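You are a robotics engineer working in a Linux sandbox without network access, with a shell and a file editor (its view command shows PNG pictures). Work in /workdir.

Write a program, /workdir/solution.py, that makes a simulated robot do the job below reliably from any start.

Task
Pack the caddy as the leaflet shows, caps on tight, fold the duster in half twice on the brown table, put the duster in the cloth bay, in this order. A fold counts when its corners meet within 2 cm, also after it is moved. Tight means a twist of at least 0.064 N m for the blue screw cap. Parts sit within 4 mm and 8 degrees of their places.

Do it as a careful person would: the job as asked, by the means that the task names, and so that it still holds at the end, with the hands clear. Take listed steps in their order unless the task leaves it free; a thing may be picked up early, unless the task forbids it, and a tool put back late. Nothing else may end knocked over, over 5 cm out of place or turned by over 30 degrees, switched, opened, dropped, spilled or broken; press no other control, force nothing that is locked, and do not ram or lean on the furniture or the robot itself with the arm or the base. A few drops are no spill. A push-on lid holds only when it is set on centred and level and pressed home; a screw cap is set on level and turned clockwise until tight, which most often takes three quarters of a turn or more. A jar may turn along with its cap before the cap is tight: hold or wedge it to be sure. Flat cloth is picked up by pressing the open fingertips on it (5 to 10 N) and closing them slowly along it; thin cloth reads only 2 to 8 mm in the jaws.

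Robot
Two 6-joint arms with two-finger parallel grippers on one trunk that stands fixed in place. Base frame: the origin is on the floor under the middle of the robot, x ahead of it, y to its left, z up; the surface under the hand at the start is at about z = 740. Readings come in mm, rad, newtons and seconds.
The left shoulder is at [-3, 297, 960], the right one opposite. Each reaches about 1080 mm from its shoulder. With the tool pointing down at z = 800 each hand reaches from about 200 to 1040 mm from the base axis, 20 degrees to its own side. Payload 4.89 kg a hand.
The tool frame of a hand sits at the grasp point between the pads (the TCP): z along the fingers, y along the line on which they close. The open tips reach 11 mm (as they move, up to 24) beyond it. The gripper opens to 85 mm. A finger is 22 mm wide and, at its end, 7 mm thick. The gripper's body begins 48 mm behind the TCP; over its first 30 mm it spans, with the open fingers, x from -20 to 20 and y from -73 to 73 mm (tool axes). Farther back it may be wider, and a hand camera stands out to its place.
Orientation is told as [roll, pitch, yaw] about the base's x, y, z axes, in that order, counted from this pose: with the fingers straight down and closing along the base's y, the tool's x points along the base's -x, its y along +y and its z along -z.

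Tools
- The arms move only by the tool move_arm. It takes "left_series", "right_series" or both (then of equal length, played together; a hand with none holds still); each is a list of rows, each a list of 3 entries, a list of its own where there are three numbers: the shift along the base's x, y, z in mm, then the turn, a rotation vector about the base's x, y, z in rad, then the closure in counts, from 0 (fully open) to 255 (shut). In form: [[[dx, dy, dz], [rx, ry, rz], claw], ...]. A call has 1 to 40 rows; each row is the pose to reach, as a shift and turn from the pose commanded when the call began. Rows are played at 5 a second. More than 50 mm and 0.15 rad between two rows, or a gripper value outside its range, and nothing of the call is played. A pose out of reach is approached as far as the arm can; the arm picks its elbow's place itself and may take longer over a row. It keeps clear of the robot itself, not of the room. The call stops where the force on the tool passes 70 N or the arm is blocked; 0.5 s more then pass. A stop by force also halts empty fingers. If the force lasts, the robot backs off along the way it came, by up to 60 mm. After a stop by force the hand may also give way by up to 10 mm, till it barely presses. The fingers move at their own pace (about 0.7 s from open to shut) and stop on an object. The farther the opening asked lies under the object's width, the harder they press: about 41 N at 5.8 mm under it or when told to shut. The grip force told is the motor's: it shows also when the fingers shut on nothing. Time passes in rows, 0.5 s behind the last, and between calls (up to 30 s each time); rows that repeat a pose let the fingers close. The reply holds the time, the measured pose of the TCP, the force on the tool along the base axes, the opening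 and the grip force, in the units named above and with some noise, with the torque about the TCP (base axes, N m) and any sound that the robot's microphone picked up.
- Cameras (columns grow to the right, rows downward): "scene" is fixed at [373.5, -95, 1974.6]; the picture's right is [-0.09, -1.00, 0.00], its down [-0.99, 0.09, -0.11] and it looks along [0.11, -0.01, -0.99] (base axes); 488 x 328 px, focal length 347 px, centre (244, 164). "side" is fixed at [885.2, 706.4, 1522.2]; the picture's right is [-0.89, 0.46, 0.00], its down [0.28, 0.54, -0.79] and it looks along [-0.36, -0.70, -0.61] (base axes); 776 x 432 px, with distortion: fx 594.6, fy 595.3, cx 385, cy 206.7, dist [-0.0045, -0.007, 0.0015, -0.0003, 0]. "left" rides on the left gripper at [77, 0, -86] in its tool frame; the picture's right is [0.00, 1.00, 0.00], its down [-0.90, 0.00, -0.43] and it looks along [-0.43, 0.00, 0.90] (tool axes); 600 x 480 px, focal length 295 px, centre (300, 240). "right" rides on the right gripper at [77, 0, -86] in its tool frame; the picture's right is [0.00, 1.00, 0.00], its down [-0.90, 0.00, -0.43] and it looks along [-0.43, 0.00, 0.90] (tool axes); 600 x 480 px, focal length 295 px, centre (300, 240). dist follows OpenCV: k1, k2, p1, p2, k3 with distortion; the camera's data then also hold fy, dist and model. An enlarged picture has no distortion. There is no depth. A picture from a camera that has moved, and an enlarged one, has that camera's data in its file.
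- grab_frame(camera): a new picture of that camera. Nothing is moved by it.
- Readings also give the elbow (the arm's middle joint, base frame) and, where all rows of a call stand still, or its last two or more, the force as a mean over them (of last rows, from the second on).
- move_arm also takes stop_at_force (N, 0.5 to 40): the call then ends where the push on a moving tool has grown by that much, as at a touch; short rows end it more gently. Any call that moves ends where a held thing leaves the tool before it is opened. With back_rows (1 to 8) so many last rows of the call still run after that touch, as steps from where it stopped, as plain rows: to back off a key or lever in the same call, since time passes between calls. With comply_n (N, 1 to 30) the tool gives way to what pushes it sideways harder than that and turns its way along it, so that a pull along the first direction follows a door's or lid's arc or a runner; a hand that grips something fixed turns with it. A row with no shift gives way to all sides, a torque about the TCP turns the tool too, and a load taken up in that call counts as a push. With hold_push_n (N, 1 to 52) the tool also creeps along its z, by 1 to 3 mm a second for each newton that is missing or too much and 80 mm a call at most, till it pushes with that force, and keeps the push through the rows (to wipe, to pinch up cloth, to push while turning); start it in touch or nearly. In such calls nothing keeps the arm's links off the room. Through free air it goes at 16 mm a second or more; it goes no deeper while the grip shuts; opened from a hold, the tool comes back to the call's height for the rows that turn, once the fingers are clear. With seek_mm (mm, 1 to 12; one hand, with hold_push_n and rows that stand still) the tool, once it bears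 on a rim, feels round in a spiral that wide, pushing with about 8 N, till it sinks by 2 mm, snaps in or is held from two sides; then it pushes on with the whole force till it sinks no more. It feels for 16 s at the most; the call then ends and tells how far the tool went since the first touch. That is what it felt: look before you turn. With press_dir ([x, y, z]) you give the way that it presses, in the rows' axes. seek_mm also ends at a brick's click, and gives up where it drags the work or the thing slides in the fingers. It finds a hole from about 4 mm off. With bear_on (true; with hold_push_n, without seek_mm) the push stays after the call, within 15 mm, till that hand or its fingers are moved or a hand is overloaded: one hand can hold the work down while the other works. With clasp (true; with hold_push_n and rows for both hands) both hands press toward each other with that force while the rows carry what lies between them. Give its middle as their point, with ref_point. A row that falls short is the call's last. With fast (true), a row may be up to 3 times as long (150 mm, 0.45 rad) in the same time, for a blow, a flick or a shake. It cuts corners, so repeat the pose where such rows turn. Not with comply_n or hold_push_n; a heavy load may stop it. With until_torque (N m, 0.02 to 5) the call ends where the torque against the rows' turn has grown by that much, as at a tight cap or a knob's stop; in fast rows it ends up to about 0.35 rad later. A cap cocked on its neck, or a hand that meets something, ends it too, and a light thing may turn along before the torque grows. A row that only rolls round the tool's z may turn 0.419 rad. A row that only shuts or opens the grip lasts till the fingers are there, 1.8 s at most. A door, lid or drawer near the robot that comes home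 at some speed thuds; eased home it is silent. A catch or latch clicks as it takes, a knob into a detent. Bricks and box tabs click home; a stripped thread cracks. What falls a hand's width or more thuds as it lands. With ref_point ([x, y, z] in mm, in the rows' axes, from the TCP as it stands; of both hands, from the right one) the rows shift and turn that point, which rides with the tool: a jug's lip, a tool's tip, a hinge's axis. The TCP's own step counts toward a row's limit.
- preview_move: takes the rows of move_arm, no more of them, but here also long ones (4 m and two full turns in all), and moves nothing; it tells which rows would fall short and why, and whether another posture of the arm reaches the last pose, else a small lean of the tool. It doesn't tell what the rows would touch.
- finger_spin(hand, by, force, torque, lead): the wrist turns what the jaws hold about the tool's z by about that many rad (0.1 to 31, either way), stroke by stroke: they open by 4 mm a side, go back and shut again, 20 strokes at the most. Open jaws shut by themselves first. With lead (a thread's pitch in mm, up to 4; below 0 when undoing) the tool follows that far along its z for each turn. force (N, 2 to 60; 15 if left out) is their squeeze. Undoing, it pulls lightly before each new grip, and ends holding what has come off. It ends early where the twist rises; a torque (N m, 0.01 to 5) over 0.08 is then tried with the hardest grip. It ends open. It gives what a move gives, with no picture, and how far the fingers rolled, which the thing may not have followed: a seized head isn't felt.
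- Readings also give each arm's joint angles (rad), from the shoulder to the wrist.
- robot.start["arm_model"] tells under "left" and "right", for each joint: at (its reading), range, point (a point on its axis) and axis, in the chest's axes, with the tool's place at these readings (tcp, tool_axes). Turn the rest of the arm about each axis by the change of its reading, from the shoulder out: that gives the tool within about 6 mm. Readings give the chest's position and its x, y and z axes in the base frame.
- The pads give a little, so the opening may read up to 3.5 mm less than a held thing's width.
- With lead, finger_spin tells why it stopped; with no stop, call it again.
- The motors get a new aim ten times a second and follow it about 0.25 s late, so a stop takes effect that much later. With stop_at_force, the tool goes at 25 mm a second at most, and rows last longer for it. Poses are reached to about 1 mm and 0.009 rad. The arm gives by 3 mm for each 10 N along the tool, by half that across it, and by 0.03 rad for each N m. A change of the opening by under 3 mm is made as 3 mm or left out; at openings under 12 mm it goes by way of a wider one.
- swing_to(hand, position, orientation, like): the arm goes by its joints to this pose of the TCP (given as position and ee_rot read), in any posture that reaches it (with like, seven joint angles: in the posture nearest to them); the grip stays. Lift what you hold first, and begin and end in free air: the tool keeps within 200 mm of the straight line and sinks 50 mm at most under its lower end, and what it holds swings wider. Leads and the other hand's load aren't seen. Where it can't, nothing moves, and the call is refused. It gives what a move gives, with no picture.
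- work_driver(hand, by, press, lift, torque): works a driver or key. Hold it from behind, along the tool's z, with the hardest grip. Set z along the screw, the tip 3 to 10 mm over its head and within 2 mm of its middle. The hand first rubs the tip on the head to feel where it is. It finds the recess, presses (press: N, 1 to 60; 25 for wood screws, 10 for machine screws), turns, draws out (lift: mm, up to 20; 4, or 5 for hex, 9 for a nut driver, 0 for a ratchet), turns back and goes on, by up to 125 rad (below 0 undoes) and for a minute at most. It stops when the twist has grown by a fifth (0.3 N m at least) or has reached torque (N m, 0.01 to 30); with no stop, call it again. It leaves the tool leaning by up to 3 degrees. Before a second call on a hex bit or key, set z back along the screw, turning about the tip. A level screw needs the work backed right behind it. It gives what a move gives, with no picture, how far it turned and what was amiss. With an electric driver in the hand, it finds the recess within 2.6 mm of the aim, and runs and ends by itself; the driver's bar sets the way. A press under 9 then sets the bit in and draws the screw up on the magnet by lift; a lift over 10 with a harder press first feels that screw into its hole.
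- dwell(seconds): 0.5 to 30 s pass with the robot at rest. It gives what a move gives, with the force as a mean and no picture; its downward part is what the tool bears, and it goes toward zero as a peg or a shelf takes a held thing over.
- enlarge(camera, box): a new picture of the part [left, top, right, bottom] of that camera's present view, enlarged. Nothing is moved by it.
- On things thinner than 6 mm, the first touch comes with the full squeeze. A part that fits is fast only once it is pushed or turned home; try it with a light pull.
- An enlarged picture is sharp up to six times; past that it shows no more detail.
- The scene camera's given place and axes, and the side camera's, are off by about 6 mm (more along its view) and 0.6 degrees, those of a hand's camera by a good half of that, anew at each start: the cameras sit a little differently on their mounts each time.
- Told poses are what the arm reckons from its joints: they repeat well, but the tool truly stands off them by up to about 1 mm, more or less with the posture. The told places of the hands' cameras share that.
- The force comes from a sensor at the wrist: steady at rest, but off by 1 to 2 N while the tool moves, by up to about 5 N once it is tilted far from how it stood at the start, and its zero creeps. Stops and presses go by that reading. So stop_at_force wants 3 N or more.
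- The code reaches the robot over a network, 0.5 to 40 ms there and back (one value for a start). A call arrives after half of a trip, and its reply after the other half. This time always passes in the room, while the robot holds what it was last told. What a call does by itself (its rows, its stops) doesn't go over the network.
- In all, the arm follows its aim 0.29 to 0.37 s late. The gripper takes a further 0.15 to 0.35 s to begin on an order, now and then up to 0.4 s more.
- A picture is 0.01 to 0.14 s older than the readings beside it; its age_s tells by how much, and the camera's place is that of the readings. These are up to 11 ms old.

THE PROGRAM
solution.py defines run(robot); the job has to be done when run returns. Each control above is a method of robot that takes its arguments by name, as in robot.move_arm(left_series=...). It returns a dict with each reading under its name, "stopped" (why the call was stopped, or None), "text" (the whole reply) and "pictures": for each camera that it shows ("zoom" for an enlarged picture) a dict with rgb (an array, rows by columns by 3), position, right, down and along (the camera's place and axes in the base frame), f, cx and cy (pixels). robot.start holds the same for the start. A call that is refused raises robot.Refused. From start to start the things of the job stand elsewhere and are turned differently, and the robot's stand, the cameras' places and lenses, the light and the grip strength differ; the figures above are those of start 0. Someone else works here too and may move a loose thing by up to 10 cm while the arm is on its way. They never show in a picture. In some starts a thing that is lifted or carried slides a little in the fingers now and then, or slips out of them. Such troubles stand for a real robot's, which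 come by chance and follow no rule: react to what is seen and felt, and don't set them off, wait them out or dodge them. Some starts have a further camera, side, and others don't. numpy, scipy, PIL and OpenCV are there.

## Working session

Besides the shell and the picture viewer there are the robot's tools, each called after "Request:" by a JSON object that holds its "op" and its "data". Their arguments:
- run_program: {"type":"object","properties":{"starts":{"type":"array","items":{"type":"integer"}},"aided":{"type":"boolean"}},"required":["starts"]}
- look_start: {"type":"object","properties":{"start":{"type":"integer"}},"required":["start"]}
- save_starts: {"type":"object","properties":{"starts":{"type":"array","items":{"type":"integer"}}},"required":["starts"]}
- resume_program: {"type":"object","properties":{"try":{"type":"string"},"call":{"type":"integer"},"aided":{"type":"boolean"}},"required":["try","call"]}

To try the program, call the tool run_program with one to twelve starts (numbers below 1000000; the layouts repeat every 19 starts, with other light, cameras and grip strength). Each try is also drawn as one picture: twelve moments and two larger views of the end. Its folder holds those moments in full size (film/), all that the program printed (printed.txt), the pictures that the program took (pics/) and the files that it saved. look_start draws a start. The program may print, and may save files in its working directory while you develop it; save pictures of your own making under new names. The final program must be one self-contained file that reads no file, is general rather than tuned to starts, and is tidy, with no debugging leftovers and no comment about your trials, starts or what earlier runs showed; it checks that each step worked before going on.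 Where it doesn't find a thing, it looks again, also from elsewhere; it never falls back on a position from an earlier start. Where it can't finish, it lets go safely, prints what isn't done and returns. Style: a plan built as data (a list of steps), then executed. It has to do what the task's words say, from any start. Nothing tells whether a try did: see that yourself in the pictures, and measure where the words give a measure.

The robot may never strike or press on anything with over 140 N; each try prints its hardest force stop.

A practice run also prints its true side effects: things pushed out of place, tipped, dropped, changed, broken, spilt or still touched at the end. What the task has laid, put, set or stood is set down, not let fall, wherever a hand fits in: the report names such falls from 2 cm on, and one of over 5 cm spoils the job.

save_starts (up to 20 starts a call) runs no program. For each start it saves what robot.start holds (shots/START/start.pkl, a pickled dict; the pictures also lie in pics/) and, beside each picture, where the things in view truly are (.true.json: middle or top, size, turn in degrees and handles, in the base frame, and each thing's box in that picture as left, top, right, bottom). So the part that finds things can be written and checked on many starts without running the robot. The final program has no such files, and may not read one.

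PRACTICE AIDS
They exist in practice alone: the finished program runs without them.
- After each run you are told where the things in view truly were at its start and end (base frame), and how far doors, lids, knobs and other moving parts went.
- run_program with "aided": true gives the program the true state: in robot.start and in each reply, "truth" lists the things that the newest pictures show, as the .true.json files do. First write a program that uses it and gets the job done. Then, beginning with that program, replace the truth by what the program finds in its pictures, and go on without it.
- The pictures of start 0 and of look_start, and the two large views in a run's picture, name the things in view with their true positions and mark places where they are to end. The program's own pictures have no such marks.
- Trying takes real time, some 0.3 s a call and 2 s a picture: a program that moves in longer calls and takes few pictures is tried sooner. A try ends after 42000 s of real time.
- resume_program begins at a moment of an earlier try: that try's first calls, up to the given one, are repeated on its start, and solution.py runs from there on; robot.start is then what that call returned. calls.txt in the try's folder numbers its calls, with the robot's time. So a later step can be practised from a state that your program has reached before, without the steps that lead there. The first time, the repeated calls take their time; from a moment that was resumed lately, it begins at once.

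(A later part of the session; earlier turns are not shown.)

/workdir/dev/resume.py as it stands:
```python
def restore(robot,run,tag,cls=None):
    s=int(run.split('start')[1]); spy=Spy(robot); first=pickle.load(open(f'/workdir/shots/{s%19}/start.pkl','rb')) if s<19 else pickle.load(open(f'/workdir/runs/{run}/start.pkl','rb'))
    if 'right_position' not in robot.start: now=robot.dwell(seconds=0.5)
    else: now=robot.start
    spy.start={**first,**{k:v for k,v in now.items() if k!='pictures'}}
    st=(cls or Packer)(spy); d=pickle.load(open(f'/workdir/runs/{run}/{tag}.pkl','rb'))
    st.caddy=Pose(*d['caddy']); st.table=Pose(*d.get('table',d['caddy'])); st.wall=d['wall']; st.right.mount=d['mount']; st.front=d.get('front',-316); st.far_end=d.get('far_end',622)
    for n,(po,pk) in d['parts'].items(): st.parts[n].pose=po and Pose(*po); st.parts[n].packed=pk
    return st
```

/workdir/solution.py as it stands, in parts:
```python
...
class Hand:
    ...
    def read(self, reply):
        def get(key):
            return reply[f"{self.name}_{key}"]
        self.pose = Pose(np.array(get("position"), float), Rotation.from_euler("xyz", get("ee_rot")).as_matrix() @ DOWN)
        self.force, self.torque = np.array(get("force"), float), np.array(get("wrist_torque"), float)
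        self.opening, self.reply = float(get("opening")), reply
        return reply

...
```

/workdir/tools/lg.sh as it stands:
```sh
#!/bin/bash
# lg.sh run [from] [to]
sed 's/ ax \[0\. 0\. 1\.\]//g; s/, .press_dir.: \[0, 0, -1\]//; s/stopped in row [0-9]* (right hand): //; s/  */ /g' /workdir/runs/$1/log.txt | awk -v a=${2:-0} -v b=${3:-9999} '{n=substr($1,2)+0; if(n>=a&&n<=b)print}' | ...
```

Request:
{"op": "run_program", "data": {"starts": [0,3,4,7], "aided": true}}

```text
start 0: the program crashed; ended at 0 s after 0 calls; force stops 0; side effects: none; picture: runs/026_start0/film.png
truly, at the start (base frame, mm): dropper bottle middle [524.0, -175.0, 785.0], turned 159.0 degrees; red spray can middle [521.0, -246.0, 793.0], turned -53.0 degrees; dust blower middle [550.0, -386.0, 796.0], turned -77.0 degrees; polish jar middle [549.0, -483.0, 764.0], turned -93.0 degrees; swab tube middle [526.0, -563.0, 778.0], turned -131.0 degrees; soft dusting brush middle [442.0, -434.0, 759.0], turned -2.0 degrees; stiff flux brush middle [478.0, -435.0, 759.0], turned -2.0 degrees; blue screw cap middle [465.0, -153.0, 750.0], turned -114.0 degrees; red snap cap middle [433.0, -266.0, 755.0], turned -157.0 degrees; green push cap middle [587.0, -145.0, 748.0], turned 104.0 degrees; duster middle [630.0, 72.0, 741.0], its own corners [[440.0, 213.0, 742.0], [489.0, -107.0, 741.0], [809.0, -63.0, 741.0], [760.0, 256.0, 741.0]], 100% lying open; brown table top [744.0, -170.0, 740.0], turned -90.0 degrees; cloth bay top [709.0, -283.0, 746.0], turned -90.0 degrees; brush rest middle [461.0, -420.0, 749.0], turned -92.0 degrees; teal caddy middle [709.0, -360.0, 766.0], turned -90.0 degrees; label middle [652.0, 375.0, 815.0], turned -90.0 degrees
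truly, at the end (base frame, mm): dropper bottle middle [524.0, -175.0, 785.0], turned 159.0 degrees; red spray can middle [521.0, -246.0, 793.0], turned -53.0 degrees; dust blower middle [550.0, -386.0, 796.0], turned -77.0 degrees; polish jar middle [549.0, -483.0, 764.0], turned -93.0 degrees; swab tube middle [526.0, -563.0, 778.0], turned -131.0 degrees; soft dusting brush middle [442.0, -434.0, 759.0], turned -2.0 degrees; stiff flux brush middle [478.0, -435.0, 759.0], turned -2.0 degrees; blue screw cap middle [465.0, -153.0, 750.0], turned -114.0 degrees; red snap cap middle [433.0, -266.0, 755.0], turned -157.0 degrees; green push cap middle [587.0, -145.0, 748.0], turned 104.0 degrees; duster middle [630.0, 72.0, 741.0], its own corners [[440.0, 213.0, 742.0], [489.0, -107.0, 741.0], [809.0, -63.0, 741.0], [760.0, 256.0, 741.0]], 100% lying open; brown table top [744.0, -170.0, 740.0], turned -90.0 degrees; cloth bay top [709.0, -283.0, 746.0], turned -90.0 degrees; brush rest middle [461.0, -420.0, 749.0], turned -92.0 degrees; teal caddy middle [709.0, -360.0, 766.0], turned -90.0 degrees; label middle [652.0, 375.0, 815.0], turned -90.0 degrees
Traceback (most recent call last):
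  File "solution.py", line 1735, in <module>
    exec(open('/workdir/dev/h3.py').read().split('def fold2')[0])
    ~~~~^^^^^^^^^^^^^^^^^^^^^^^^^^^^^^^^^^^^^^^^^^^^^^^^^^^^^^^^^
  File "<string>", line 1
    exec(open('/workdir/dev/h2.py').read().split('
                                                 ^
SyntaxError: unterminated string literal (detected at line 1)

start 3: the program crashed; ended at 0 s after 0 calls; force stops 0; side effects: none; picture: runs/026_start3/film.png
truly, at the start (base frame, mm): dropper bottle middle [615.0, -258.0, 785.0], turned -92.0 degrees; red spray can middle [586.0, -331.0, 793.0], turned -90.0 degrees; dust blower middle [604.0, -444.0, 796.0], turned -102.0 degrees; polish jar middle [602.0, -536.0, 764.0], turned -87.0 degrees; swab tube middle [499.0, -617.0, 778.0], turned -28.0 degrees; soft dusting brush middle [486.0, -509.0, 759.0], turned 0.0 degrees; stiff flux brush middle [522.0, -509.0, 759.0], turned 0.0 degrees; blue screw cap middle [699.0, -194.0, 750.0], turned -167.0 degrees; red snap cap middle [510.0, -319.0, 755.0], turned 51.0 degrees; green push cap middle [527.0, -398.0, 748.0], turned 42.0 degrees; duster middle [707.0, -5.0, 741.0], its own corners [[530.0, 153.0, 742.0], [550.0, -170.0, 741.0], [873.0, -156.0, 741.0], [853.0, 166.0, 741.0]], 100% lying open; brown table top [794.0, -220.0, 740.0], turned -90.0 degrees; cloth bay top [759.0, -333.0, 746.0], turned -90.0 degrees; brush rest middle [505.0, -494.0, 749.0], turned -90.0 degrees; label middle [702.0, 325.0, 815.0], turned -90.0 degrees; wire reel middle [554.0, 345.0, 750.0], turned -90.0 degrees
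truly, at the end (base frame, mm): dropper bottle middle [615.0, -258.0, 785.0], turned -92.0 degrees; red spray can middle [586.0, -331.0, 793.0], turned -90.0 degrees; dust blower middle [604.0, -444.0, 796.0], turned -102.0 degrees; polish jar middle [602.0, -536.0, 764.0], turned -87.0 degrees; swab tube middle [499.0, -617.0, 778.0], turned -28.0 degrees; soft dusting brush middle [486.0, -509.0, 759.0], turned 0.0 degrees; stiff flux brush middle [522.0, -509.0, 759.0], turned 0.0 degrees; blue screw cap middle [699.0, -194.0, 750.0], turned -167.0 degrees; red snap cap middle [510.0, -319.0, 755.0], turned 51.0 degrees; green push cap middle [527.0, -398.0, 748.0], turned 42.0 degrees; duster middle [707.0, -5.0, 741.0], its own corners [[530.0, 153.0, 742.0], [550.0, -170.0, 741.0], [873.0, -156.0, 741.0], [853.0, 166.0, 741.0]], 100% lying open; brown table top [794.0, -220.0, 740.0], turned -90.0 degrees; cloth bay top [759.0, -333.0, 746.0], turned -90.0 degrees; brush rest middle [505.0, -494.0, 749.0], turned -90.0 degrees; label middle [702.0, 325.0, 815.0], turned -90.0 degrees; wire reel middle [554.0, 345.0, 750.0], turned -90.0 degrees
Traceback (most recent call last):
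  File "solution.py", line 1735, in <module>
    exec(open('/workdir/dev/h3.py').read().split('def fold2')[0])
    ~~~~^^^^^^^^^^^^^^^^^^^^^^^^^^^^^^^^^^^^^^^^^^^^^^^^^^^^^^^^^
  File "<string>", line 1
    exec(open('/workdir/dev/h2.py').read().split('
                                                 ^
SyntaxError: unterminated string literal (detected at line 1)

start 4: the program crashed; ended at 0 s after 0 calls; force stops 0; side effects: none; picture: runs/026_start4/film.png
truly, at the start (base frame, mm): dropper bottle middle [474.0, -166.0, 785.0], turned 12.0 degrees; red spray can middle [602.0, -267.0, 793.0], turned -123.0 degrees; dust blower middle [589.0, -367.0, 796.0], turned -97.0 degrees; polish jar middle [593.0, -482.0, 764.0], turned -112.0 degrees; swab tube middle [577.0, -556.0, 778.0], turned -37.0 degrees; soft dusting brush middle [494.0, -460.0, 759.0], turned 0.0 degrees; stiff flux brush middle [530.0, -460.0, 759.0], turned 0.0 degrees; blue screw cap middle [538.0, -230.0, 750.0], turned 104.0 degrees; red snap cap middle [593.0, -157.0, 755.0], turned -96.0 degrees; green push cap middle [526.0, -328.0, 748.0], turned -92.0 degrees; duster middle [669.0, 82.0, 741.0], its own corners [[504.0, 251.0, 742.0], [503.0, -72.0, 741.0], [826.0, -80.0, 741.0], [827.0, 243.0, 741.0]], 100% lying open; brown table top [794.0, -170.0, 740.0], turned -90.0 degrees; cloth bay top [759.0, -283.0, 746.0], turned -90.0 degrees; brush rest middle [513.0, -445.0, 749.0], turned -90.0 degrees; teal caddy middle [759.0, -360.0, 766.0], turned -90.0 degrees
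truly, at the end (base frame, mm): dropper bottle middle [474.0, -166.0, 785.0], turned 12.0 degrees; red spray can middle [602.0, -267.0, 793.0], turned -123.0 degrees; dust blower middle [589.0, -367.0, 796.0], turned -97.0 degrees; polish jar middle [593.0, -482.0, 764.0], turned -112.0 degrees; swab tube middle [577.0, -556.0, 778.0], turned -37.0 degrees; soft dusting brush middle [494.0, -460.0, 759.0], turned 0.0 degrees; stiff flux brush middle [530.0, -460.0, 759.0], turned 0.0 degrees; blue screw cap middle [538.0, -230.0, 750.0], turned 104.0 degrees; red snap cap middle [593.0, -157.0, 755.0], turned -96.0 degrees; green push cap middle [526.0, -328.0, 748.0], turned -92.0 degrees; duster middle [669.0, 82.0, 741.0], its own corners [[504.0, 251.0, 742.0], [503.0, -72.0, 741.0], [826.0, -80.0, 741.0], [827.0, 243.0, 741.0]], 100% lying open; brown table top [794.0, -170.0, 740.0], turned -90.0 degrees; cloth bay top [759.0, -283.0, 746.0], turned -90.0 degrees; brush rest middle [513.0, -445.0, 749.0], turned -90.0 degrees; teal caddy middle [759.0, -360.0, 766.0], turned -90.0 degrees
Traceback (most recent call last):
  File "solution.py", line 1735, in <module>
    exec(open('/workdir/dev/h3.py').read().split('def fold2')[0])
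    ~~~~^^^^^^^^^^^^^^^^^^^^^^^^^^^^^^^^^^^^^^^^^^^^^^^^^^^^^^^^^
  File "<string>", line 1
    exec(open('/workdir/dev/h2.py').read().split('
                                                 ^
SyntaxError: unterminated string literal (detected at line 1)

start 7: the program crashed; ended at 0 s after 0 calls; force stops 0; side effects: none; picture: runs/026_start7/film.png
truly, at the start (base frame, mm): dropper bottle middle [461.0, -157.0, 785.0], turned -103.0 degrees; red spray can middle [311.0, -93.0, 793.0], turned 116.0 degrees; dust blower middle [427.0, -336.0, 796.0], turned -159.0 degrees; polish jar middle [452.0, -419.0, 764.0], turned -75.0 degrees; swab tube middle [486.0, -579.0, 778.0], turned 178.0 degrees; soft dusting brush middle [340.0, -473.0, 759.0], turned -8.0 degrees; stiff flux brush middle [376.0, -478.0, 759.0], turned -8.0 degrees; blue screw cap middle [468.0, -216.0, 750.0], turned -124.0 degrees; red snap cap middle [345.0, -271.0, 755.0], turned 174.0 degrees; green push cap middle [337.0, -332.0, 748.0], turned 151.0 degrees; duster middle [533.0, 80.0, 741.0], its own corners [[368.0, 249.0, 742.0], [367.0, -74.0, 741.0], [690.0, -82.0, 741.0], [691.0, 241.0, 741.0]], 100% lying open; brown table top [644.0, -170.0, 740.0], turned -90.0 degrees; cloth bay top [609.0, -283.0, 746.0], turned -90.0 degrees; brush rest middle [361.0, -461.0, 749.0], turned -98.0 degrees; teal caddy middle [609.0, -360.0, 766.0], turned -90.0 degrees; cleaning kit leaflet middle [830.0, -310.0, 873.0], turned -89.0 degrees
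truly, at the end (base frame, mm): dropper bottle middle [461.0, -157.0, 785.0], turned -103.0 degrees; red spray can middle [311.0, -93.0, 793.0], turned 116.0 degrees; dust blower middle [427.0, -336.0, 796.0], turned -159.0 degrees; polish jar middle [452.0, -419.0, 764.0], turned -75.0 degrees; swab tube middle [486.0, -579.0, 778.0], turned 178.0 degrees; soft dusting brush middle [340.0, -473.0, 759.0], turned -8.0 degrees; stiff flux brush middle [376.0, -478.0, 759.0], turned -8.0 degrees; blue screw cap middle [468.0, -216.0, 750.0], turned -124.0 degrees; red snap cap middle [345.0, -271.0, 755.0], turned 174.0 degrees; green push cap middle [337.0, -332.0, 748.0], turned 151.0 degrees; duster middle [533.0, 80.0, 741.0], its own corners [[368.0, 249.0, 742.0], [367.0, -74.0, 741.0], [690.0, -82.0, 741.0], [691.0, 241.0, 741.0]], 100% lying open; brown table top [644.0, -170.0, 740.0], turned -90.0 degrees; cloth bay top [609.0, -283.0, 746.0], turned -90.0 degrees; brush rest middle [361.0, -461.0, 749.0], turned -98.0 degrees; teal caddy middle [609.0, -360.0, 766.0], turned -90.0 degrees; cleaning kit leaflet middle [830.0, -310.0, 873.0], turned -89.0 degrees
Traceback (most recent call last):
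  File "solution.py", line 1735, in <module>
    exec(open('/workdir/dev/h3.py').read().split('def fold2')[0])
    ~~~~^^^^^^^^^^^^^^^^^^^^^^^^^^^^^^^^^^^^^^^^^^^^^^^^^^^^^^^^^
  File "<string>", line 1
    exec(open('/workdir/dev/h2.py').read().split('
                                                 ^
SyntaxError: unterminated string literal (detected at line 1)
```

```bash
cd /workdir; python - <<'E'
h1=open('dev/h1.py').read().split('def fold1')[0]
h2=open('dev/h2.py').read().split('\n',1)[1].split('def fold2')[0]
h3=open('dev/h3.py').read().split('\n',1)[1].split('def fold2')[0]
open('dev/hx.py','w').write(h1+h2+h3)
s=open('dev/h4.py').read().split('\n',1)[1]; open('dev/h4.py','w').write("exec(open('/workdir/dev/hx.py').read())\n"+s)
E
cat > mk.sh <<'E'
#!/bin/bash
# dev build: mk.sh <entry>
cd /workdir; cat src/[1-9]*.py dev/hooks.py dev/tr.py dev/resume.py dev/$1.py > solution.py; mkdir -p /tmp/ld; cd /tmp/ld; python -c "import runpy; runpy.run_path('/workdir/solution.py')['run']; print('loads')"
E
./mk.sh h4
```

```text
loads
```

Request:
{"op": "run_program", "data": {"starts": [0,3,4,7], "aided": true}}

```text
start 0: the program ran to its end; ended at 210 s after 77 calls; force stops 0; side effects: none; picture: runs/027_start0/film.png
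truly, at the start (base frame, mm): dropper bottle middle [524.0, -175.0, 785.0], turned 159.0 degrees; red spray can middle [521.0, -246.0, 793.0], turned -53.0 degrees; dust blower middle [550.0, -386.0, 796.0], turned -77.0 degrees; polish jar middle [549.0, -483.0, 764.0], turned -93.0 degrees; swab tube middle [526.0, -563.0, 778.0], turned -131.0 degrees; soft dusting brush middle [442.0, -434.0, 759.0], turned -2.0 degrees; stiff flux brush middle [478.0, -435.0, 759.0], turned -2.0 degrees; blue screw cap middle [465.0, -153.0, 750.0], turned -114.0 degrees; red snap cap middle [433.0, -266.0, 755.0], turned -157.0 degrees; green push cap middle [587.0, -145.0, 748.0], turned 104.0 degrees; duster middle [630.0, 72.0, 741.0], its own corners [[440.0, 213.0, 742.0], [489.0, -107.0, 741.0], [809.0, -63.0, 741.0], [760.0, 256.0, 741.0]], 100% lying open; brown table top [744.0, -170.0, 740.0], turned -90.0 degrees; cloth bay top [709.0, -283.0, 746.0], turned -90.0 degrees; brush rest middle [461.0, -420.0, 749.0], turned -92.0 degrees; teal caddy middle [709.0, -360.0, 766.0], turned -90.0 degrees; label middle [652.0, 375.0, 815.0], turned -90.0 degrees
truly, at the end (base frame, mm): dropper bottle middle [561.0, -218.0, 758.0], turned -131.0 degrees; red spray can middle [521.0, -246.0, 793.0], turned -53.0 degrees; dust blower middle [550.0, -386.0, 796.0], turned -77.0 degrees; polish jar middle [549.0, -483.0, 764.0], turned -93.0 degrees; swab tube middle [526.0, -563.0, 778.0], turned -131.0 degrees; soft dusting brush middle [442.0, -434.0, 759.0], turned -2.0 degrees; stiff flux brush middle [478.0, -435.0, 759.0], turned -2.0 degrees; blue screw cap middle [503.0, -204.0, 750.0], turned -140.0 degrees; red snap cap middle [433.0, -266.0, 755.0], turned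 -157.0 degrees; green push cap middle [612.0, -163.0, 748.0], turned 72.0 degrees; duster middle [694.0, -270.0, 756.0], its own corners [[770.0, -371.0, 757.0], [540.0, -275.0, 754.0], [778.0, -370.0, 759.0], [782.0, -361.0, 760.0]], 33% lying open; brown table top [744.0, -170.0, 740.0], turned -90.0 degrees; cloth bay top [709.0, -283.0, 746.0], turned -90.0 degrees; teal caddy middle [709.0, -360.0, 766.0], turned -90.0 degrees; cleaning kit leaflet middle [967.0, -317.0, 873.0], turned -92.0 degrees; wire reel middle [504.0, 395.0, 750.0], turned -90.0 degrees
truly, parts that move: mailer right inner wall turns from 90 (shut) to 0 (open) degrees: 0 at the start, 0 to 0 on the way, 0 at the end

start 3: the program crashed; ended at 102 s after 31 calls; force stops 0; side effects: none; picture: runs/027_start3/film.png
truly, at the start (base frame, mm): dropper bottle middle [615.0, -258.0, 785.0], turned -92.0 degrees; red spray can middle [586.0, -331.0, 793.0], turned -90.0 degrees; dust blower middle [604.0, -444.0, 796.0], turned -102.0 degrees; polish jar middle [602.0, -536.0, 764.0], turned -87.0 degrees; swab tube middle [499.0, -617.0, 778.0], turned -28.0 degrees; soft dusting brush middle [486.0, -509.0, 759.0], turned 0.0 degrees; stiff flux brush middle [522.0, -509.0, 759.0], turned 0.0 degrees; blue screw cap middle [699.0, -194.0, 750.0], turned -167.0 degrees; red snap cap middle [510.0, -319.0, 755.0], turned 51.0 degrees; green push cap middle [527.0, -398.0, 748.0], turned 42.0 degrees; duster middle [707.0, -5.0, 741.0], its own corners [[530.0, 153.0, 742.0], [550.0, -170.0, 741.0], [873.0, -156.0, 741.0], [853.0, 166.0, 741.0]], 100% lying open; brown table top [794.0, -220.0, 740.0], turned -90.0 degrees; cloth bay top [759.0, -333.0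, 746.0], turned -90.0 degrees; brush rest middle [505.0, -494.0, 749.0], turned -90.0 degrees; label middle [702.0, 325.0, 815.0], turned -90.0 degrees; wire reel middle [554.0, 345.0, 750.0], turned -90.0 degrees
truly, at the end (base frame, mm): dropper bottle middle [615.0, -258.0, 785.0], turned -92.0 degrees; red spray can middle [586.0, -331.0, 793.0], turned -90.0 degrees; dust blower middle [604.0, -444.0, 796.0], turned -102.0 degrees; polish jar middle [602.0, -536.0, 764.0], turned -87.0 degrees; swab tube middle [499.0, -617.0, 778.0], turned -28.0 degrees; soft dusting brush middle [486.0, -509.0, 759.0], turned 0.0 degrees; stiff flux brush middle [522.0, -509.0, 759.0], turned 0.0 degrees; blue screw cap middle [699.0, -194.0, 750.0], turned -167.0 degrees; red snap cap middle [510.0, -319.0, 755.0], turned 51.0 degrees; green push cap middle [527.0, -398.0, 748.0], turned 42.0 degrees; duster middle [582.0, 31.0, 740.0], its own corners [[422.0, 198.0, 723.0], [425.0, -124.0, 721.0], [740.0, -130.0, 741.0], [738.0, 194.0, 741.0]], 100% lying open; brown table top [794.0, -220.0, 740.0], turned -90.0 degrees; cloth bay top [759.0, -333.0, 746.0], turned -90.0 degrees; wire reel middle [554.0, 345.0, 750.0], turned -90.0 degrees; mailer right front ear middle [517.0, 539.0, 741.0], turned to -0.0 degrees (shut 90.0, open 0.0); label middle [702.0, 325.0, 815.0], turned -90.0 degrees
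truly, parts that move: mailer right front ear turns from 90 (shut) to 0 (open) degrees: -0 at the start, -0 to -0 on the way, -0 at the end
Traceback (most recent call last):
  File "solution.py", line 1792, in run
    for f,v in zip((preslide,fold1,fold2,stow),V): log('=====',f.__name__); f(st,**v); save(st,'state_%03d'%NCALL[0])
                                                                            ~^^^^^^^^
  File "solution.py", line 1752, in fold1
    sh=st.find_duster(450); log('## slid',st.table.into(corners()).round().astype(int).tolist())
  File "solution.py", line 1714, in g
    r=o(s,*a,**k); f(s,r,*a); return r
  File "solution.py", line 1545, in find_duster
    self.travel(self.viewpoint(target, distance + more, yaw, 8), opening=85, rest=3)
    ~~~~~~~~~~~^^^^^^^^^^^^^^^^^^^^^^^^^^^^^^^^^^^^^^^^^^^^^^^^^^^^^^^^^^^^^^^^^^^^^
  File "solution.py", line 817, in travel
    stopped = hand.go(*self.route(hand, goal, max(hand.opening, opening or 0)), opening=opening, rest=rest, step=45)
                       ~~~~~~~~~~^^^^^^^^^^^^^^^^^^^^^^^^^^^^^^^^^^^^^^^^^^^^^
  File "solution.py", line 811, in route
    raise Failed("no free way for the hand")
<run_path>.Failed: no free way for the hand

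start 4: the program crashed; ended at 100 s after 31 calls; force stops 0; side effects: none; picture: runs/027_start4/film.png
truly, at the start (base frame, mm): dropper bottle middle [474.0, -166.0, 785.0], turned 12.0 degrees; red spray can middle [602.0, -267.0, 793.0], turned -123.0 degrees; dust blower middle [589.0, -367.0, 796.0], turned -97.0 degrees; polish jar middle [593.0, -482.0, 764.0], turned -112.0 degrees; swab tube middle [577.0, -556.0, 778.0], turned -37.0 degrees; soft dusting brush middle [494.0, -460.0, 759.0], turned 0.0 degrees; stiff flux brush middle [530.0, -460.0, 759.0], turned 0.0 degrees; blue screw cap middle [538.0, -230.0, 750.0], turned 104.0 degrees; red snap cap middle [593.0, -157.0, 755.0], turned -96.0 degrees; green push cap middle [526.0, -328.0, 748.0], turned -92.0 degrees; duster middle [669.0, 82.0, 741.0], its own corners [[504.0, 251.0, 742.0], [503.0, -72.0, 741.0], [826.0, -80.0, 741.0], [827.0, 243.0, 741.0]], 100% lying open; brown table top [794.0, -170.0, 740.0], turned -90.0 degrees; cloth bay top [759.0, -283.0, 746.0], turned -90.0 degrees; brush rest middle [513.0, -445.0, 749.0], turned -90.0 degrees; teal caddy middle [759.0, -360.0, 766.0], turned -90.0 degrees
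truly, at the end (base frame, mm): dropper bottle middle [474.0, -166.0, 785.0], turned 12.0 degrees; red spray can middle [602.0, -267.0, 793.0], turned -123.0 degrees; dust blower middle [589.0, -367.0, 796.0], turned -97.0 degrees; polish jar middle [593.0, -482.0, 764.0], turned -112.0 degrees; swab tube middle [577.0, -556.0, 778.0], turned -37.0 degrees; soft dusting brush middle [494.0, -460.0, 759.0], turned 0.0 degrees; stiff flux brush middle [530.0, -460.0, 759.0], turned 0.0 degrees; blue screw cap middle [538.0, -230.0, 750.0], turned 104.0 degrees; red snap cap middle [593.0, -157.0, 755.0], turned -96.0 degrees; green push cap middle [526.0, -328.0, 748.0], turned -92.0 degrees; duster middle [569.0, 82.0, 739.0], its own corners [[429.0, 248.0, 702.0], [430.0, -73.0, 703.0], [726.0, -78.0, 741.0], [723.0, 245.0, 741.0]], 97% lying open; brown table top [794.0, -170.0, 740.0], turned -90.0 degrees; cloth bay top [759.0, -283.0, 746.0], turned -90.0 degrees; wire reel middle [554.0, 395.0, 750.0], turned -90.0 degrees; label middle [702.0, 375.0, 815.0], turned -90.0 degrees; mailer right inner wall middle [606.0, 511.0, 741.0], turned to 0.0 degrees (shut 90.0, open 0.0)
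truly, parts that move: mailer right inner wall turns from 90 (shut) to 0 (open) degrees: 0 at the start, 0 to 0 on the way, 0 at the end
Traceback (most recent call last):
  File "solution.py", line 1792, in run
    for f,v in zip((preslide,fold1,fold2,stow),V): log('=====',f.__name__); f(st,**v); save(st,'state_%03d'%NCALL[0])
                                                                            ~^^^^^^^^
  File "solution.py", line 1752, in fold1
    sh=st.find_duster(450); log('## slid',st.table.into(corners()).round().astype(int).tolist())
  File "solution.py", line 1714, in g
    r=o(s,*a,**k); f(s,r,*a); return r
  File "solution.py", line 1545, in find_duster
    self.travel(self.viewpoint(target, distance + more, yaw, 8), opening=85, rest=3)
    ~~~~~~~~~~~^^^^^^^^^^^^^^^^^^^^^^^^^^^^^^^^^^^^^^^^^^^^^^^^^^^^^^^^^^^^^^^^^^^^^
  File "solution.py", line 817, in travel
    stopped = hand.go(*self.route(hand, goal, max(hand.opening, opening or 0)), opening=opening, rest=rest, step=45)
                       ~~~~~~~~~~^^^^^^^^^^^^^^^^^^^^^^^^^^^^^^^^^^^^^^^^^^^^^
  File "solution.py", line 811, in route
    raise Failed("no free way for the hand")
<run_path>.Failed: no free way for the hand

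start 7: the program ran to its end; ended at 212 s after 77 calls; force stops 1, the hardest at 77 N; side effects: none; picture: runs/027_start7/film.png
truly, at the start (base frame, mm): dropper bottle middle [461.0, -157.0, 785.0], turned -103.0 degrees; red spray can middle [311.0, -93.0, 793.0], turned 116.0 degrees; dust blower middle [427.0, -336.0, 796.0], turned -159.0 degrees; polish jar middle [452.0, -419.0, 764.0], turned -75.0 degrees; swab tube middle [486.0, -579.0, 778.0], turned 178.0 degrees; soft dusting brush middle [340.0, -473.0, 759.0], turned -8.0 degrees; stiff flux brush middle [376.0, -478.0, 759.0], turned -8.0 degrees; blue screw cap middle [468.0, -216.0, 750.0], turned -124.0 degrees; red snap cap middle [345.0, -271.0, 755.0], turned 174.0 degrees; green push cap middle [337.0, -332.0, 748.0], turned 151.0 degrees; duster middle [533.0, 80.0, 741.0], its own corners [[368.0, 249.0, 742.0], [367.0, -74.0, 741.0], [690.0, -82.0, 741.0], [691.0, 241.0, 741.0]], 100% lying open; brown table top [644.0, -170.0, 740.0], turned -90.0 degrees; cloth bay top [609.0, -283.0, 746.0], turned -90.0 degrees; brush rest middle [361.0, -461.0, 749.0], turned -98.0 degrees; teal caddy middle [609.0, -360.0, 766.0], turned -90.0 degrees; cleaning kit leaflet middle [830.0, -310.0, 873.0], turned -89.0 degrees
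truly, at the end (base frame, mm): dropper bottle middle [456.0, -227.0, 759.0], turned 31.0 degrees; red spray can middle [384.0, -149.0, 763.0], turned -102.0 degrees; dust blower middle [427.0, -336.0, 796.0], turned -159.0 degrees; polish jar middle [452.0, -419.0, 764.0], turned -75.0 degrees; swab tube middle [486.0, -579.0, 778.0], turned 178.0 degrees; soft dusting brush middle [340.0, -473.0, 759.0], turned -8.0 degrees; stiff flux brush middle [376.0, -478.0, 759.0], turned -8.0 degrees; blue screw cap middle [467.0, -275.0, 750.0], turned -93.0 degrees; red snap cap middle [345.0, -271.0, 755.0], turned 174.0 degrees; green push cap middle [337.0, -332.0, 748.0], turned 151.0 degrees; duster middle [597.0, -258.0, 763.0], its own corners [[661.0, -370.0, 757.0], [466.0, -214.0, 741.0], [682.0, -344.0, 747.0], [674.0, -351.0, 747.0]], 28% lying open; brown table top [644.0, -170.0, 740.0], turned -90.0 degrees; cloth bay top [609.0, -283.0, 746.0], turned -90.0 degrees; teal caddy middle [609.0, -360.0, 766.0], turned -90.0 degrees; cleaning kit leaflet middle [830.0, -310.0, 873.0], turned -89.0 degrees; label middle [552.0, 375.0, 815.0], turned -90.0 degrees
truly, parts that move: mailer right inner wall turns from 90 (shut) to 0 (open) degrees: 0 at the start, 0 to 0 on the way, 0 at the end
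```

```bash
cd /workdir && ls && ls src dev tools && wc -l src/*.py dev/*.py && cat mk.sh && cat tools/cl.sh && ls runs | tail -30
```

```text
dev
mk.sh
pics
runs
shots
solution.py
src
start0
tools
view
dev:
cl.py
colstat.py
d0.py
d0b.py
d1.py
d2.py
d3.py
d4.py
d5.py
d6.py
d7.py
d8.py
d9.py
e1.py
e2.py
e3.py
e4.py
e5.py
e6.py
geo.py
h1.py
h2.py
h3.py
h4.py
hooks.py
hx.py
lib.py
m0.npy
mini.py
p1.py
prof.py
prof2.py
prof3.py
prof4.py
resume.py
t1.py
t10.py
t2.py
t3.py
t4.py
t5.py
t6.py
t7.py
t8.py
t9.py
tr.py
trd.py
v.py
variant
vv.py

src:
10_base.py
20_shapes.py
30_vision.py
40_motion.py
50_station.py
60_packing.py
70_duster.py
90_plan.py

tools:
cl.sh
lg.sh
mont.py
truth.py
   120 src/10_base.py
   182 src/20_shapes.py
   243 src/30_vision.py
   171 src/40_motion.py
   309 src/50_station.py
   421 src/60_packing.py
   176 src/70_duster.py
    18 src/90_plan.py
    61 dev/cl.py
    24 dev/colstat.py
     8 dev/d0.py
    13 dev/d0b.py
    28 dev/d1.py
    30 dev/d2.py
    31 dev/d3.py
    12 dev/d4.py
    17 dev/d5.py
    16 dev/d6.py
    26 dev/d7.py
    39 dev/d8.py
    24 dev/d9.py
    10 dev/e1.py
    26 dev/e2.py
    28 dev/e3.py
     5 dev/e4.py
    13 dev/e5.py
    20 dev/e6.py
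    64 dev/geo.py
    80 dev/h1.py
    54 dev/h2.py
    43 dev/h3.py
    59 dev/h4.py
    69 dev/hooks.py
    82 dev/hx.py
    25 dev/lib.py
    42 dev/mini.py
    13 dev/p1.py
    17 dev/prof.py
     7 dev/prof2.py
    47 dev/prof3.py
    19 dev/prof4.py
     9 dev/resume.py
    15 dev/t1.py
    18 dev/t10.py
    13 dev/t2.py
     9 dev/t3.py
    10 dev/t4.py
    14 dev/t5.py
    30 dev/t6.py
    22 dev/t7.py
     4 dev/t8.py
     5 dev/t9.py
    16 dev/tr.py
    11 dev/trd.py
     3 dev/v.py
    10 dev/vv.py
  2881 total
#!/bin/bash
# dev build: mk.sh <entry>
cd /workdir; cat src/[1-9]*.py dev/hooks.py dev/tr.py dev/resume.py dev/$1.py > solution.py; mkdir -p /tmp/ld; cd /tmp/ld; python -c "import runpy; runpy.run_path('/workdir/solution.py')['run']; print('loads')"
#!/bin/bash
cd /workdir; for r in runs/$1_*; do echo "== $r"; W=150 tools/lg.sh $(basename $r) | grep -v "move_arm {'\|sheet\|=====\|## seen\|caddy\|END" | cut -d' ' -f3- | sed 's/np.float64//g; s/, /,/g'; tail -1 $r/printed.txt; done
022_start7
023_start0
023_start1
023_start13
023_start17
023_start3
023_start4
023_start5
023_start7
024_start0
024_start1
024_start10
024_start11
024_start12
024_start2
024_start3
024_start4
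024_start5
024_start6
024_start7
024_start8
025_start2
026_start0
026_start3
026_start4
026_start7
027_start0
027_start3
027_start4
027_start7
```

```bash
cd /workdir && cat src/10_base.py src/40_motion.py
```

```text
"""Pack the cleaning caddy as its leaflet shows, fold the duster twice and lay it in the cloth bay.

Lengths are in mm, forces in N, angles in rad unless a name says otherwise. The job is the list PLAN
at the end of this file; run() works through it, and every step checks its own result.
"""
import itertools
import math
from dataclasses import dataclass, field

import cv2
import numpy as np
from scipy.optimize import least_squares
from scipy.spatial.transform import Rotation

EX, EY, EZ = np.eye(3)
DOWN = np.diag([-1.0, 1.0, -1.0])  # tool axes with the fingers down, closing along y
TABLE_Z = 740.0                    # nominal height of the table; the survey measures it


class Failed(Exception):
    """A step did not work out."""


# ------------------------------------------------------------------------------------ geometry

def unit(v):
    v = np.asarray(v, float)
    return v / np.maximum(np.linalg.norm(v, axis=-1, keepdims=True), 1e-12)


def norm(v):
    return float(np.linalg.norm(v))


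def turn(rotvec):
    return Rotation.from_rotvec(rotvec).as_matrix()


def rotvec(matrix):
    return Rotation.from_matrix(matrix).as_rotvec()


def swing(a, b):
    """The shortest rotation that takes direction a to direction b."""
    axis = np.cross(a, b)
    return turn(unit(axis) * math.atan2(norm(axis), np.dot(a, b)))


def degrees_between(a, b):
    return math.degrees(math.atan2(norm(np.cross(a, b)), np.dot(a, b)))


def tool_axes(yaw_deg, lean_deg=0.0):
    """Tool pointing down, leaned about its closing line, then turned about the vertical."""
    return turn(EZ * math.radians(yaw_deg)) @ turn(EY * math.radians(lean_deg)) @ DOWN


def frame_along(axis):
    """Axes with z along the given direction and a level y."""
    y = unit(np.cross(EZ, axis)) if abs(axis[2]) < 0.5 else swing(EZ, axis)[:, 1]
    return np.c_[np.cross(y, axis), y, axis]


def heading(angle_deg):
    return np.array([math.cos(math.radians(angle_deg)), math.sin(math.radians(angle_deg)), 0.0])


@dataclass
class Pose:
    p: np.ndarray
    R: np.ndarray = field(default_factory=lambda: np.eye(3))

    def __matmul__(self, other):
        return Pose(self.p + self.R @ other.p, self.R @ other.R)

    @property
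    def axis(self):
        return self.R[:, 2]

    def inverse(self):
        return Pose(-self.R.T @ self.p, self.R.T)

    def out(self, points):
        return np.asarray(points, float) @ self.R.T + self.p

    def into(self, points):
        return (np.asarray(points, float) - self.p) @ self.R

    def shifted(self, by):
        return Pose(self.p + by, self.R)

    def raised(self, by):
        return self.shifted(EZ * by)

    def turned(self, matrix, pivot):
        return Pose(pivot + matrix @ (self.p - pivot), matrix @ self.R)


def box_distance(points, low, high):
    """Signed distance of points from an axis-parallel box."""
    q = np.maximum(np.subtract(low, points), np.subtract(points, high))
    return np.linalg.norm(np.maximum(q, 0), axis=-1) + np.minimum(q.max(axis=-1), 0)


def circle(centre, radius, count):
    """Points and tangents of a level circle."""
    a = np.linspace(0, 2 * math.pi, count, endpoint=False)
    c, s, zero = np.cos(a), np.sin(a), np.zeros(count)
    return np.c_[c, s, zero] * radius + centre, np.c_[-s, c, zero]


def line(a, b, count):
    """Points and tangents of a straight edge, short of its ends."""
    a, b = np.array(a, float), np.array(b, float)
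    return a + (np.arange(count)[:, None] + 0.5) / count * (b - a), np.tile(unit(b - a), (count, 1))


def stack(curves):
    return np.vstack([c[0] for c in curves]), np.vstack([c[1] for c in curves])


# -------------------------------------------------------------------------------------- motion

UPPER_ARM, FOREARM, WRIST_SIDE, WRIST_LINK, TOOL_LENGTH = 425.0, 392.0, 134.0, 100.0, 242.0
ROLL_LIMIT = 2.85
FINEST_SCALE = 4.0  # pixels to the mm in an enlarged picture
CAMERA_ON_HAND = Pose(np.array([77.0, 0.0, -86.0]), np.array([[0, -0.903, -0.43], [1, 0, 0], [0, -0.43, 0.903]]))


def finger_points(opening):
    """Points on the corners and outer faces of the two fingers, in the tool frame."""
    h, t = opening / 2, finger_reach(opening)
    half = [(x, h + thickness, t - back) for x in (-11, 0, 11)
            for back, thickness in ((0, 0), (0, 7), (6, 12), (15, 13.5), (25, 13.5), (36, 13.5))]
    return np.array(half + [(x, -y, z) for x, y, z in half], float)


def gripper_balls(opening):
    """Balls (x, y, z, radius) that cover the hand behind its fingers, in the tool frame."""
    h, t = opening / 2, finger_reach(opening)
    knuckle, driver = np.array([h + 17, t - 48]), np.array([52 + 0.13 * opening, -78])
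    links = [(*(knuckle + s * (driver - knuckle)), 9.5) for s in (0, 0.33, 0.66, 1)]
    links += [(h + 7, t - 46, 9.0), (h / 2 + 10, t / 2 - 58, 9.0)]
    balls = [(x, side * y, z, r) for y, z, r in links for x in (-10, 10) for side in (-1, 1)]
    balls += [(x, y, -60, 12) for x in (-9, 9) for y in (-14, 0, 14)] + [(0, y, -90, 30) for y in (-12, 12)]
    balls += [(0, 0, z, 40) for z in range(-125, -280, -30)]
    balls += [(80, 0, -99, 18), (55, 0, -110, 9), (-42, 0, -92, 18), (-42, 0, -106, 18)]
    return np.array(balls, float)


def smooth(t):
    return t * t * (3 - 2 * t)


class Hand:
    """One arm with its gripper and camera."""

    def __init__(self, robot, name):
        self.robot, self.name = robot, name
        self.inward = 1.0 if name == "right" else -1.0
        self.base = np.add(robot.start["arm_model"][name]["point"][0], robot.start["chest position"])
        self.mount = np.zeros(6)
        self.read(robot.start)
        self.claw = self.counts(self.opening)

    def read(self, reply):
        def get(key):
            return reply[f"{self.name}_{key}"]
        self.pose = Pose(np.array(get("position"), float), Rotation.from_euler("xyz", get("ee_rot")).as_matrix() @ DOWN)
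        self.force, self.torque = np.array(get("force"), float), np.array(get("wrist_torque"), float)
        self.opening, self.reply = float(get("opening")), reply
        return reply

    @staticmethod
    def counts(opening):
        return int(np.clip(round(np.interp(opening, (0, 4.3, 25.2, 85.2), (255, 240, 180, 0))), 0, 255))

    def posture(self, p, R):
        """For tool poses: balls that cover the arm, the wrist's roll, and whether the pose is in easy reach."""
        z = R[..., :, 2]
        wrist = p - TOOL_LENGTH * z
        d = wrist - self.base
        across = np.maximum(np.hypot(d[..., 0], d[..., 1]), WRIST_SIDE + 1)
        pan = np.arctan2(d[..., 1], d[..., 0]) - self.inward * np.arcsin(WRIST_SIDE / across)
        ahead = np.stack([np.cos(pan), np.sin(pan), 0 * pan], axis=-1)
        left = np.cross(EZ, ahead)
        link = unit(np.cross(z, left))
        corner = wrist - WRIST_LINK * link
        forearm_end = corner - (WRIST_SIDE - 7) * self.inward * left
        r, h = ((forearm_end - self.base) * ahead).sum(axis=-1), forearm_end[..., 2] - self.base[2]
        span = np.maximum(np.hypot(r, h), 1.0)
        bend = np.arccos(np.clip((UPPER_ARM ** 2 + span ** 2 - FOREARM ** 2) / (2 * UPPER_ARM * span), -1, 1))
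        rise = (np.arctan2(h, r) + bend)[..., None]
        elbow = self.base + UPPER_ARM * (np.cos(rise) * ahead + np.sin(rise) * EZ)
        outer = forearm_end - 22 * self.inward * left
        centres = [a + s * (b - a) for a, b in ((wrist, corner), (corner, outer), (forearm_end, elbow))
                   for s in (0.25, 0.5, 0.75, 1.0)]
        x = R[..., :, 0]
        roll = np.arctan2((np.cross(x, link) * z).sum(axis=-1), -(x * link).sum(axis=-1))
        easy = (span < UPPER_ARM + FOREARM - 12) & (span > 138) & (r > 90) & (np.abs((z * left).sum(axis=-1)) < 0.9)
        return np.stack(centres, axis=-2), roll, easy & (np.abs(roll) < ROLL_LIMIT)

    def path(self, start, goal, step=35.0, turn_step=0.11):
        """Poses from start to goal: a straight line, turning the way round that the wrist allows."""
        q = Rotation.from_matrix(goal.R @ start.R.T).as_quat()
        spin = (2 * math.atan2(q[2], q[3]) + math.pi) % (2 * math.pi) - math.pi
        lean = rotvec(turn(-spin * EZ) @ goal.R @ start.R.T)
        for total in (spin, spin - math.copysign(2 * math.pi, spin)):
            count = max(norm(goal.p - start.p) / step, math.hypot(total, norm(lean)) / turn_step)
            count = max(1, math.ceil(1.5 * count))
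            poses = [Pose(start.p + s * (goal.p - start.p), turn(s * total * EZ) @ turn(s * lean) @ start.R)
                     for s in smooth(np.arange(1, count + 1) / count)]
            roll = self.posture(np.array([start.p] + [x.p for x in poses]), np.array([start.R] + [x.R for x in poses]))[1]
            if np.abs(np.diff(roll)).max() < math.pi:
                break
        return poses

    def rows(self, poses):
        return [[(x.p - self.pose.p).tolist(), rotvec(x.R @ self.pose.R.T).tolist(), self.claw] for x in poses]

    def play(self, rows, **options):
        return self.read(self.robot.move_arm(**{self.name + "_series": rows}, **options))

    def follow(self, poses, **options):
        """Pass through the poses, in as few calls as possible. Gives the reason of a stop, or None."""
        while poses:
            count = 0
            while count < min(len(poses), 40) and norm(rotvec(poses[count].R @ self.pose.R.T)) < 2.9:
                count += 1
            first = self.path(self.pose, poses[0], 45.0, 0.14)[:-1] if self.far_from(poses[0]) else []
            batch = (first + poses[:count])[:40]
            poses = poses[max(len(batch) - len(first), 0):]
            stopped = self.play(self.rows(batch), **options)["stopped"]
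            if stopped:
                return stopped
        return None

    def far_from(self, pose):
        return norm(pose.p - self.pose.p) > 48 or norm(rotvec(pose.R @ self.pose.R.T)) > 0.145

    def go(self, *goals, opening=None, rest=0, step=35.0, **options):
        """Move through the goals and stay there for some rows. Gives the reason of a stop, or None."""
        if opening is not None:
            self.claw = self.counts(opening)
        poses = []
        for start, goal in zip((self.pose,) + goals, goals):
            poses += self.path(start, goal, step)
        stopped = self.follow(poses + [goals[-1]] * rest, **options)
        if not stopped and (norm(goals[-1].p - self.pose.p) > 12 or self.far_from(goals[-1])):
            return "the pose was out of reach"
        return stopped

    def creep(self, shift, step, force):
        """Move straight by shift at an even pace until a touch. Tells whether there was one."""
        count = max(1, math.ceil(norm(shift) / step))
        return bool(self.follow([self.pose.shifted(shift * i / count) for i in range(1, count + 1)], stop_at_force=force))

    def stay(self, rows, **options):
        return self.play([[[0, 0, 0], [0, 0, 0], self.claw]] * rows, **options)

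    def push(self, force, rows=5, **options):
        """Press straight down with a force. Gives the reply."""
        return self.stay(rows, hold_push_n=force, press_dir=[0, 0, -1], **options)

    def ease(self):
        """Take off a push, so that the tool stays where it is when the jaws open."""
        if self.force[2] > 3:
            self.push(1, 4)

    def set_opening(self, opening, rows=4):
        self.claw = self.counts(opening)
        self.stay(rows)

    def look(self):
        picture = self.robot.grab_frame(camera=self.name)["pictures"][self.name]
        return View(picture, self.mount, self.pose, self.opening)

    def look_at(self, points, margin):
        """An enlarged picture of these points with a margin (mm) round them."""
        local = (self.pose @ CAMERA_ON_HAND).into(points)
        lens = self.robot.start["pictures"][self.name]
        height, width = lens["rgb"].shape[:2]
        depth = np.maximum(local[:, 2:], 20.0)
        pixels = (lens["cx"], lens["cy"]) + lens["f"] * local[:, :2] / depth
        low, high = (pixels - lens["f"] * margin / depth).min(axis=0), (pixels + lens["f"] * margin / depth).max(axis=0)
        least = max(1 / 6, lens["f"] / depth.mean() / FINEST_SCALE)
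        half = np.array([width, height]) / 2 * min(max(((high - low) / (width, height)).max(), least), 1)
        middle = np.clip((low + high) / 2, half, (width, height) - half)
        box = [int(round(v)) for v in (*(middle - half), *(middle + half))]
        return View(self.robot.enlarge(camera=self.name, box=box)["pictures"]["zoom"], self.mount, self.pose, self.opening)
```

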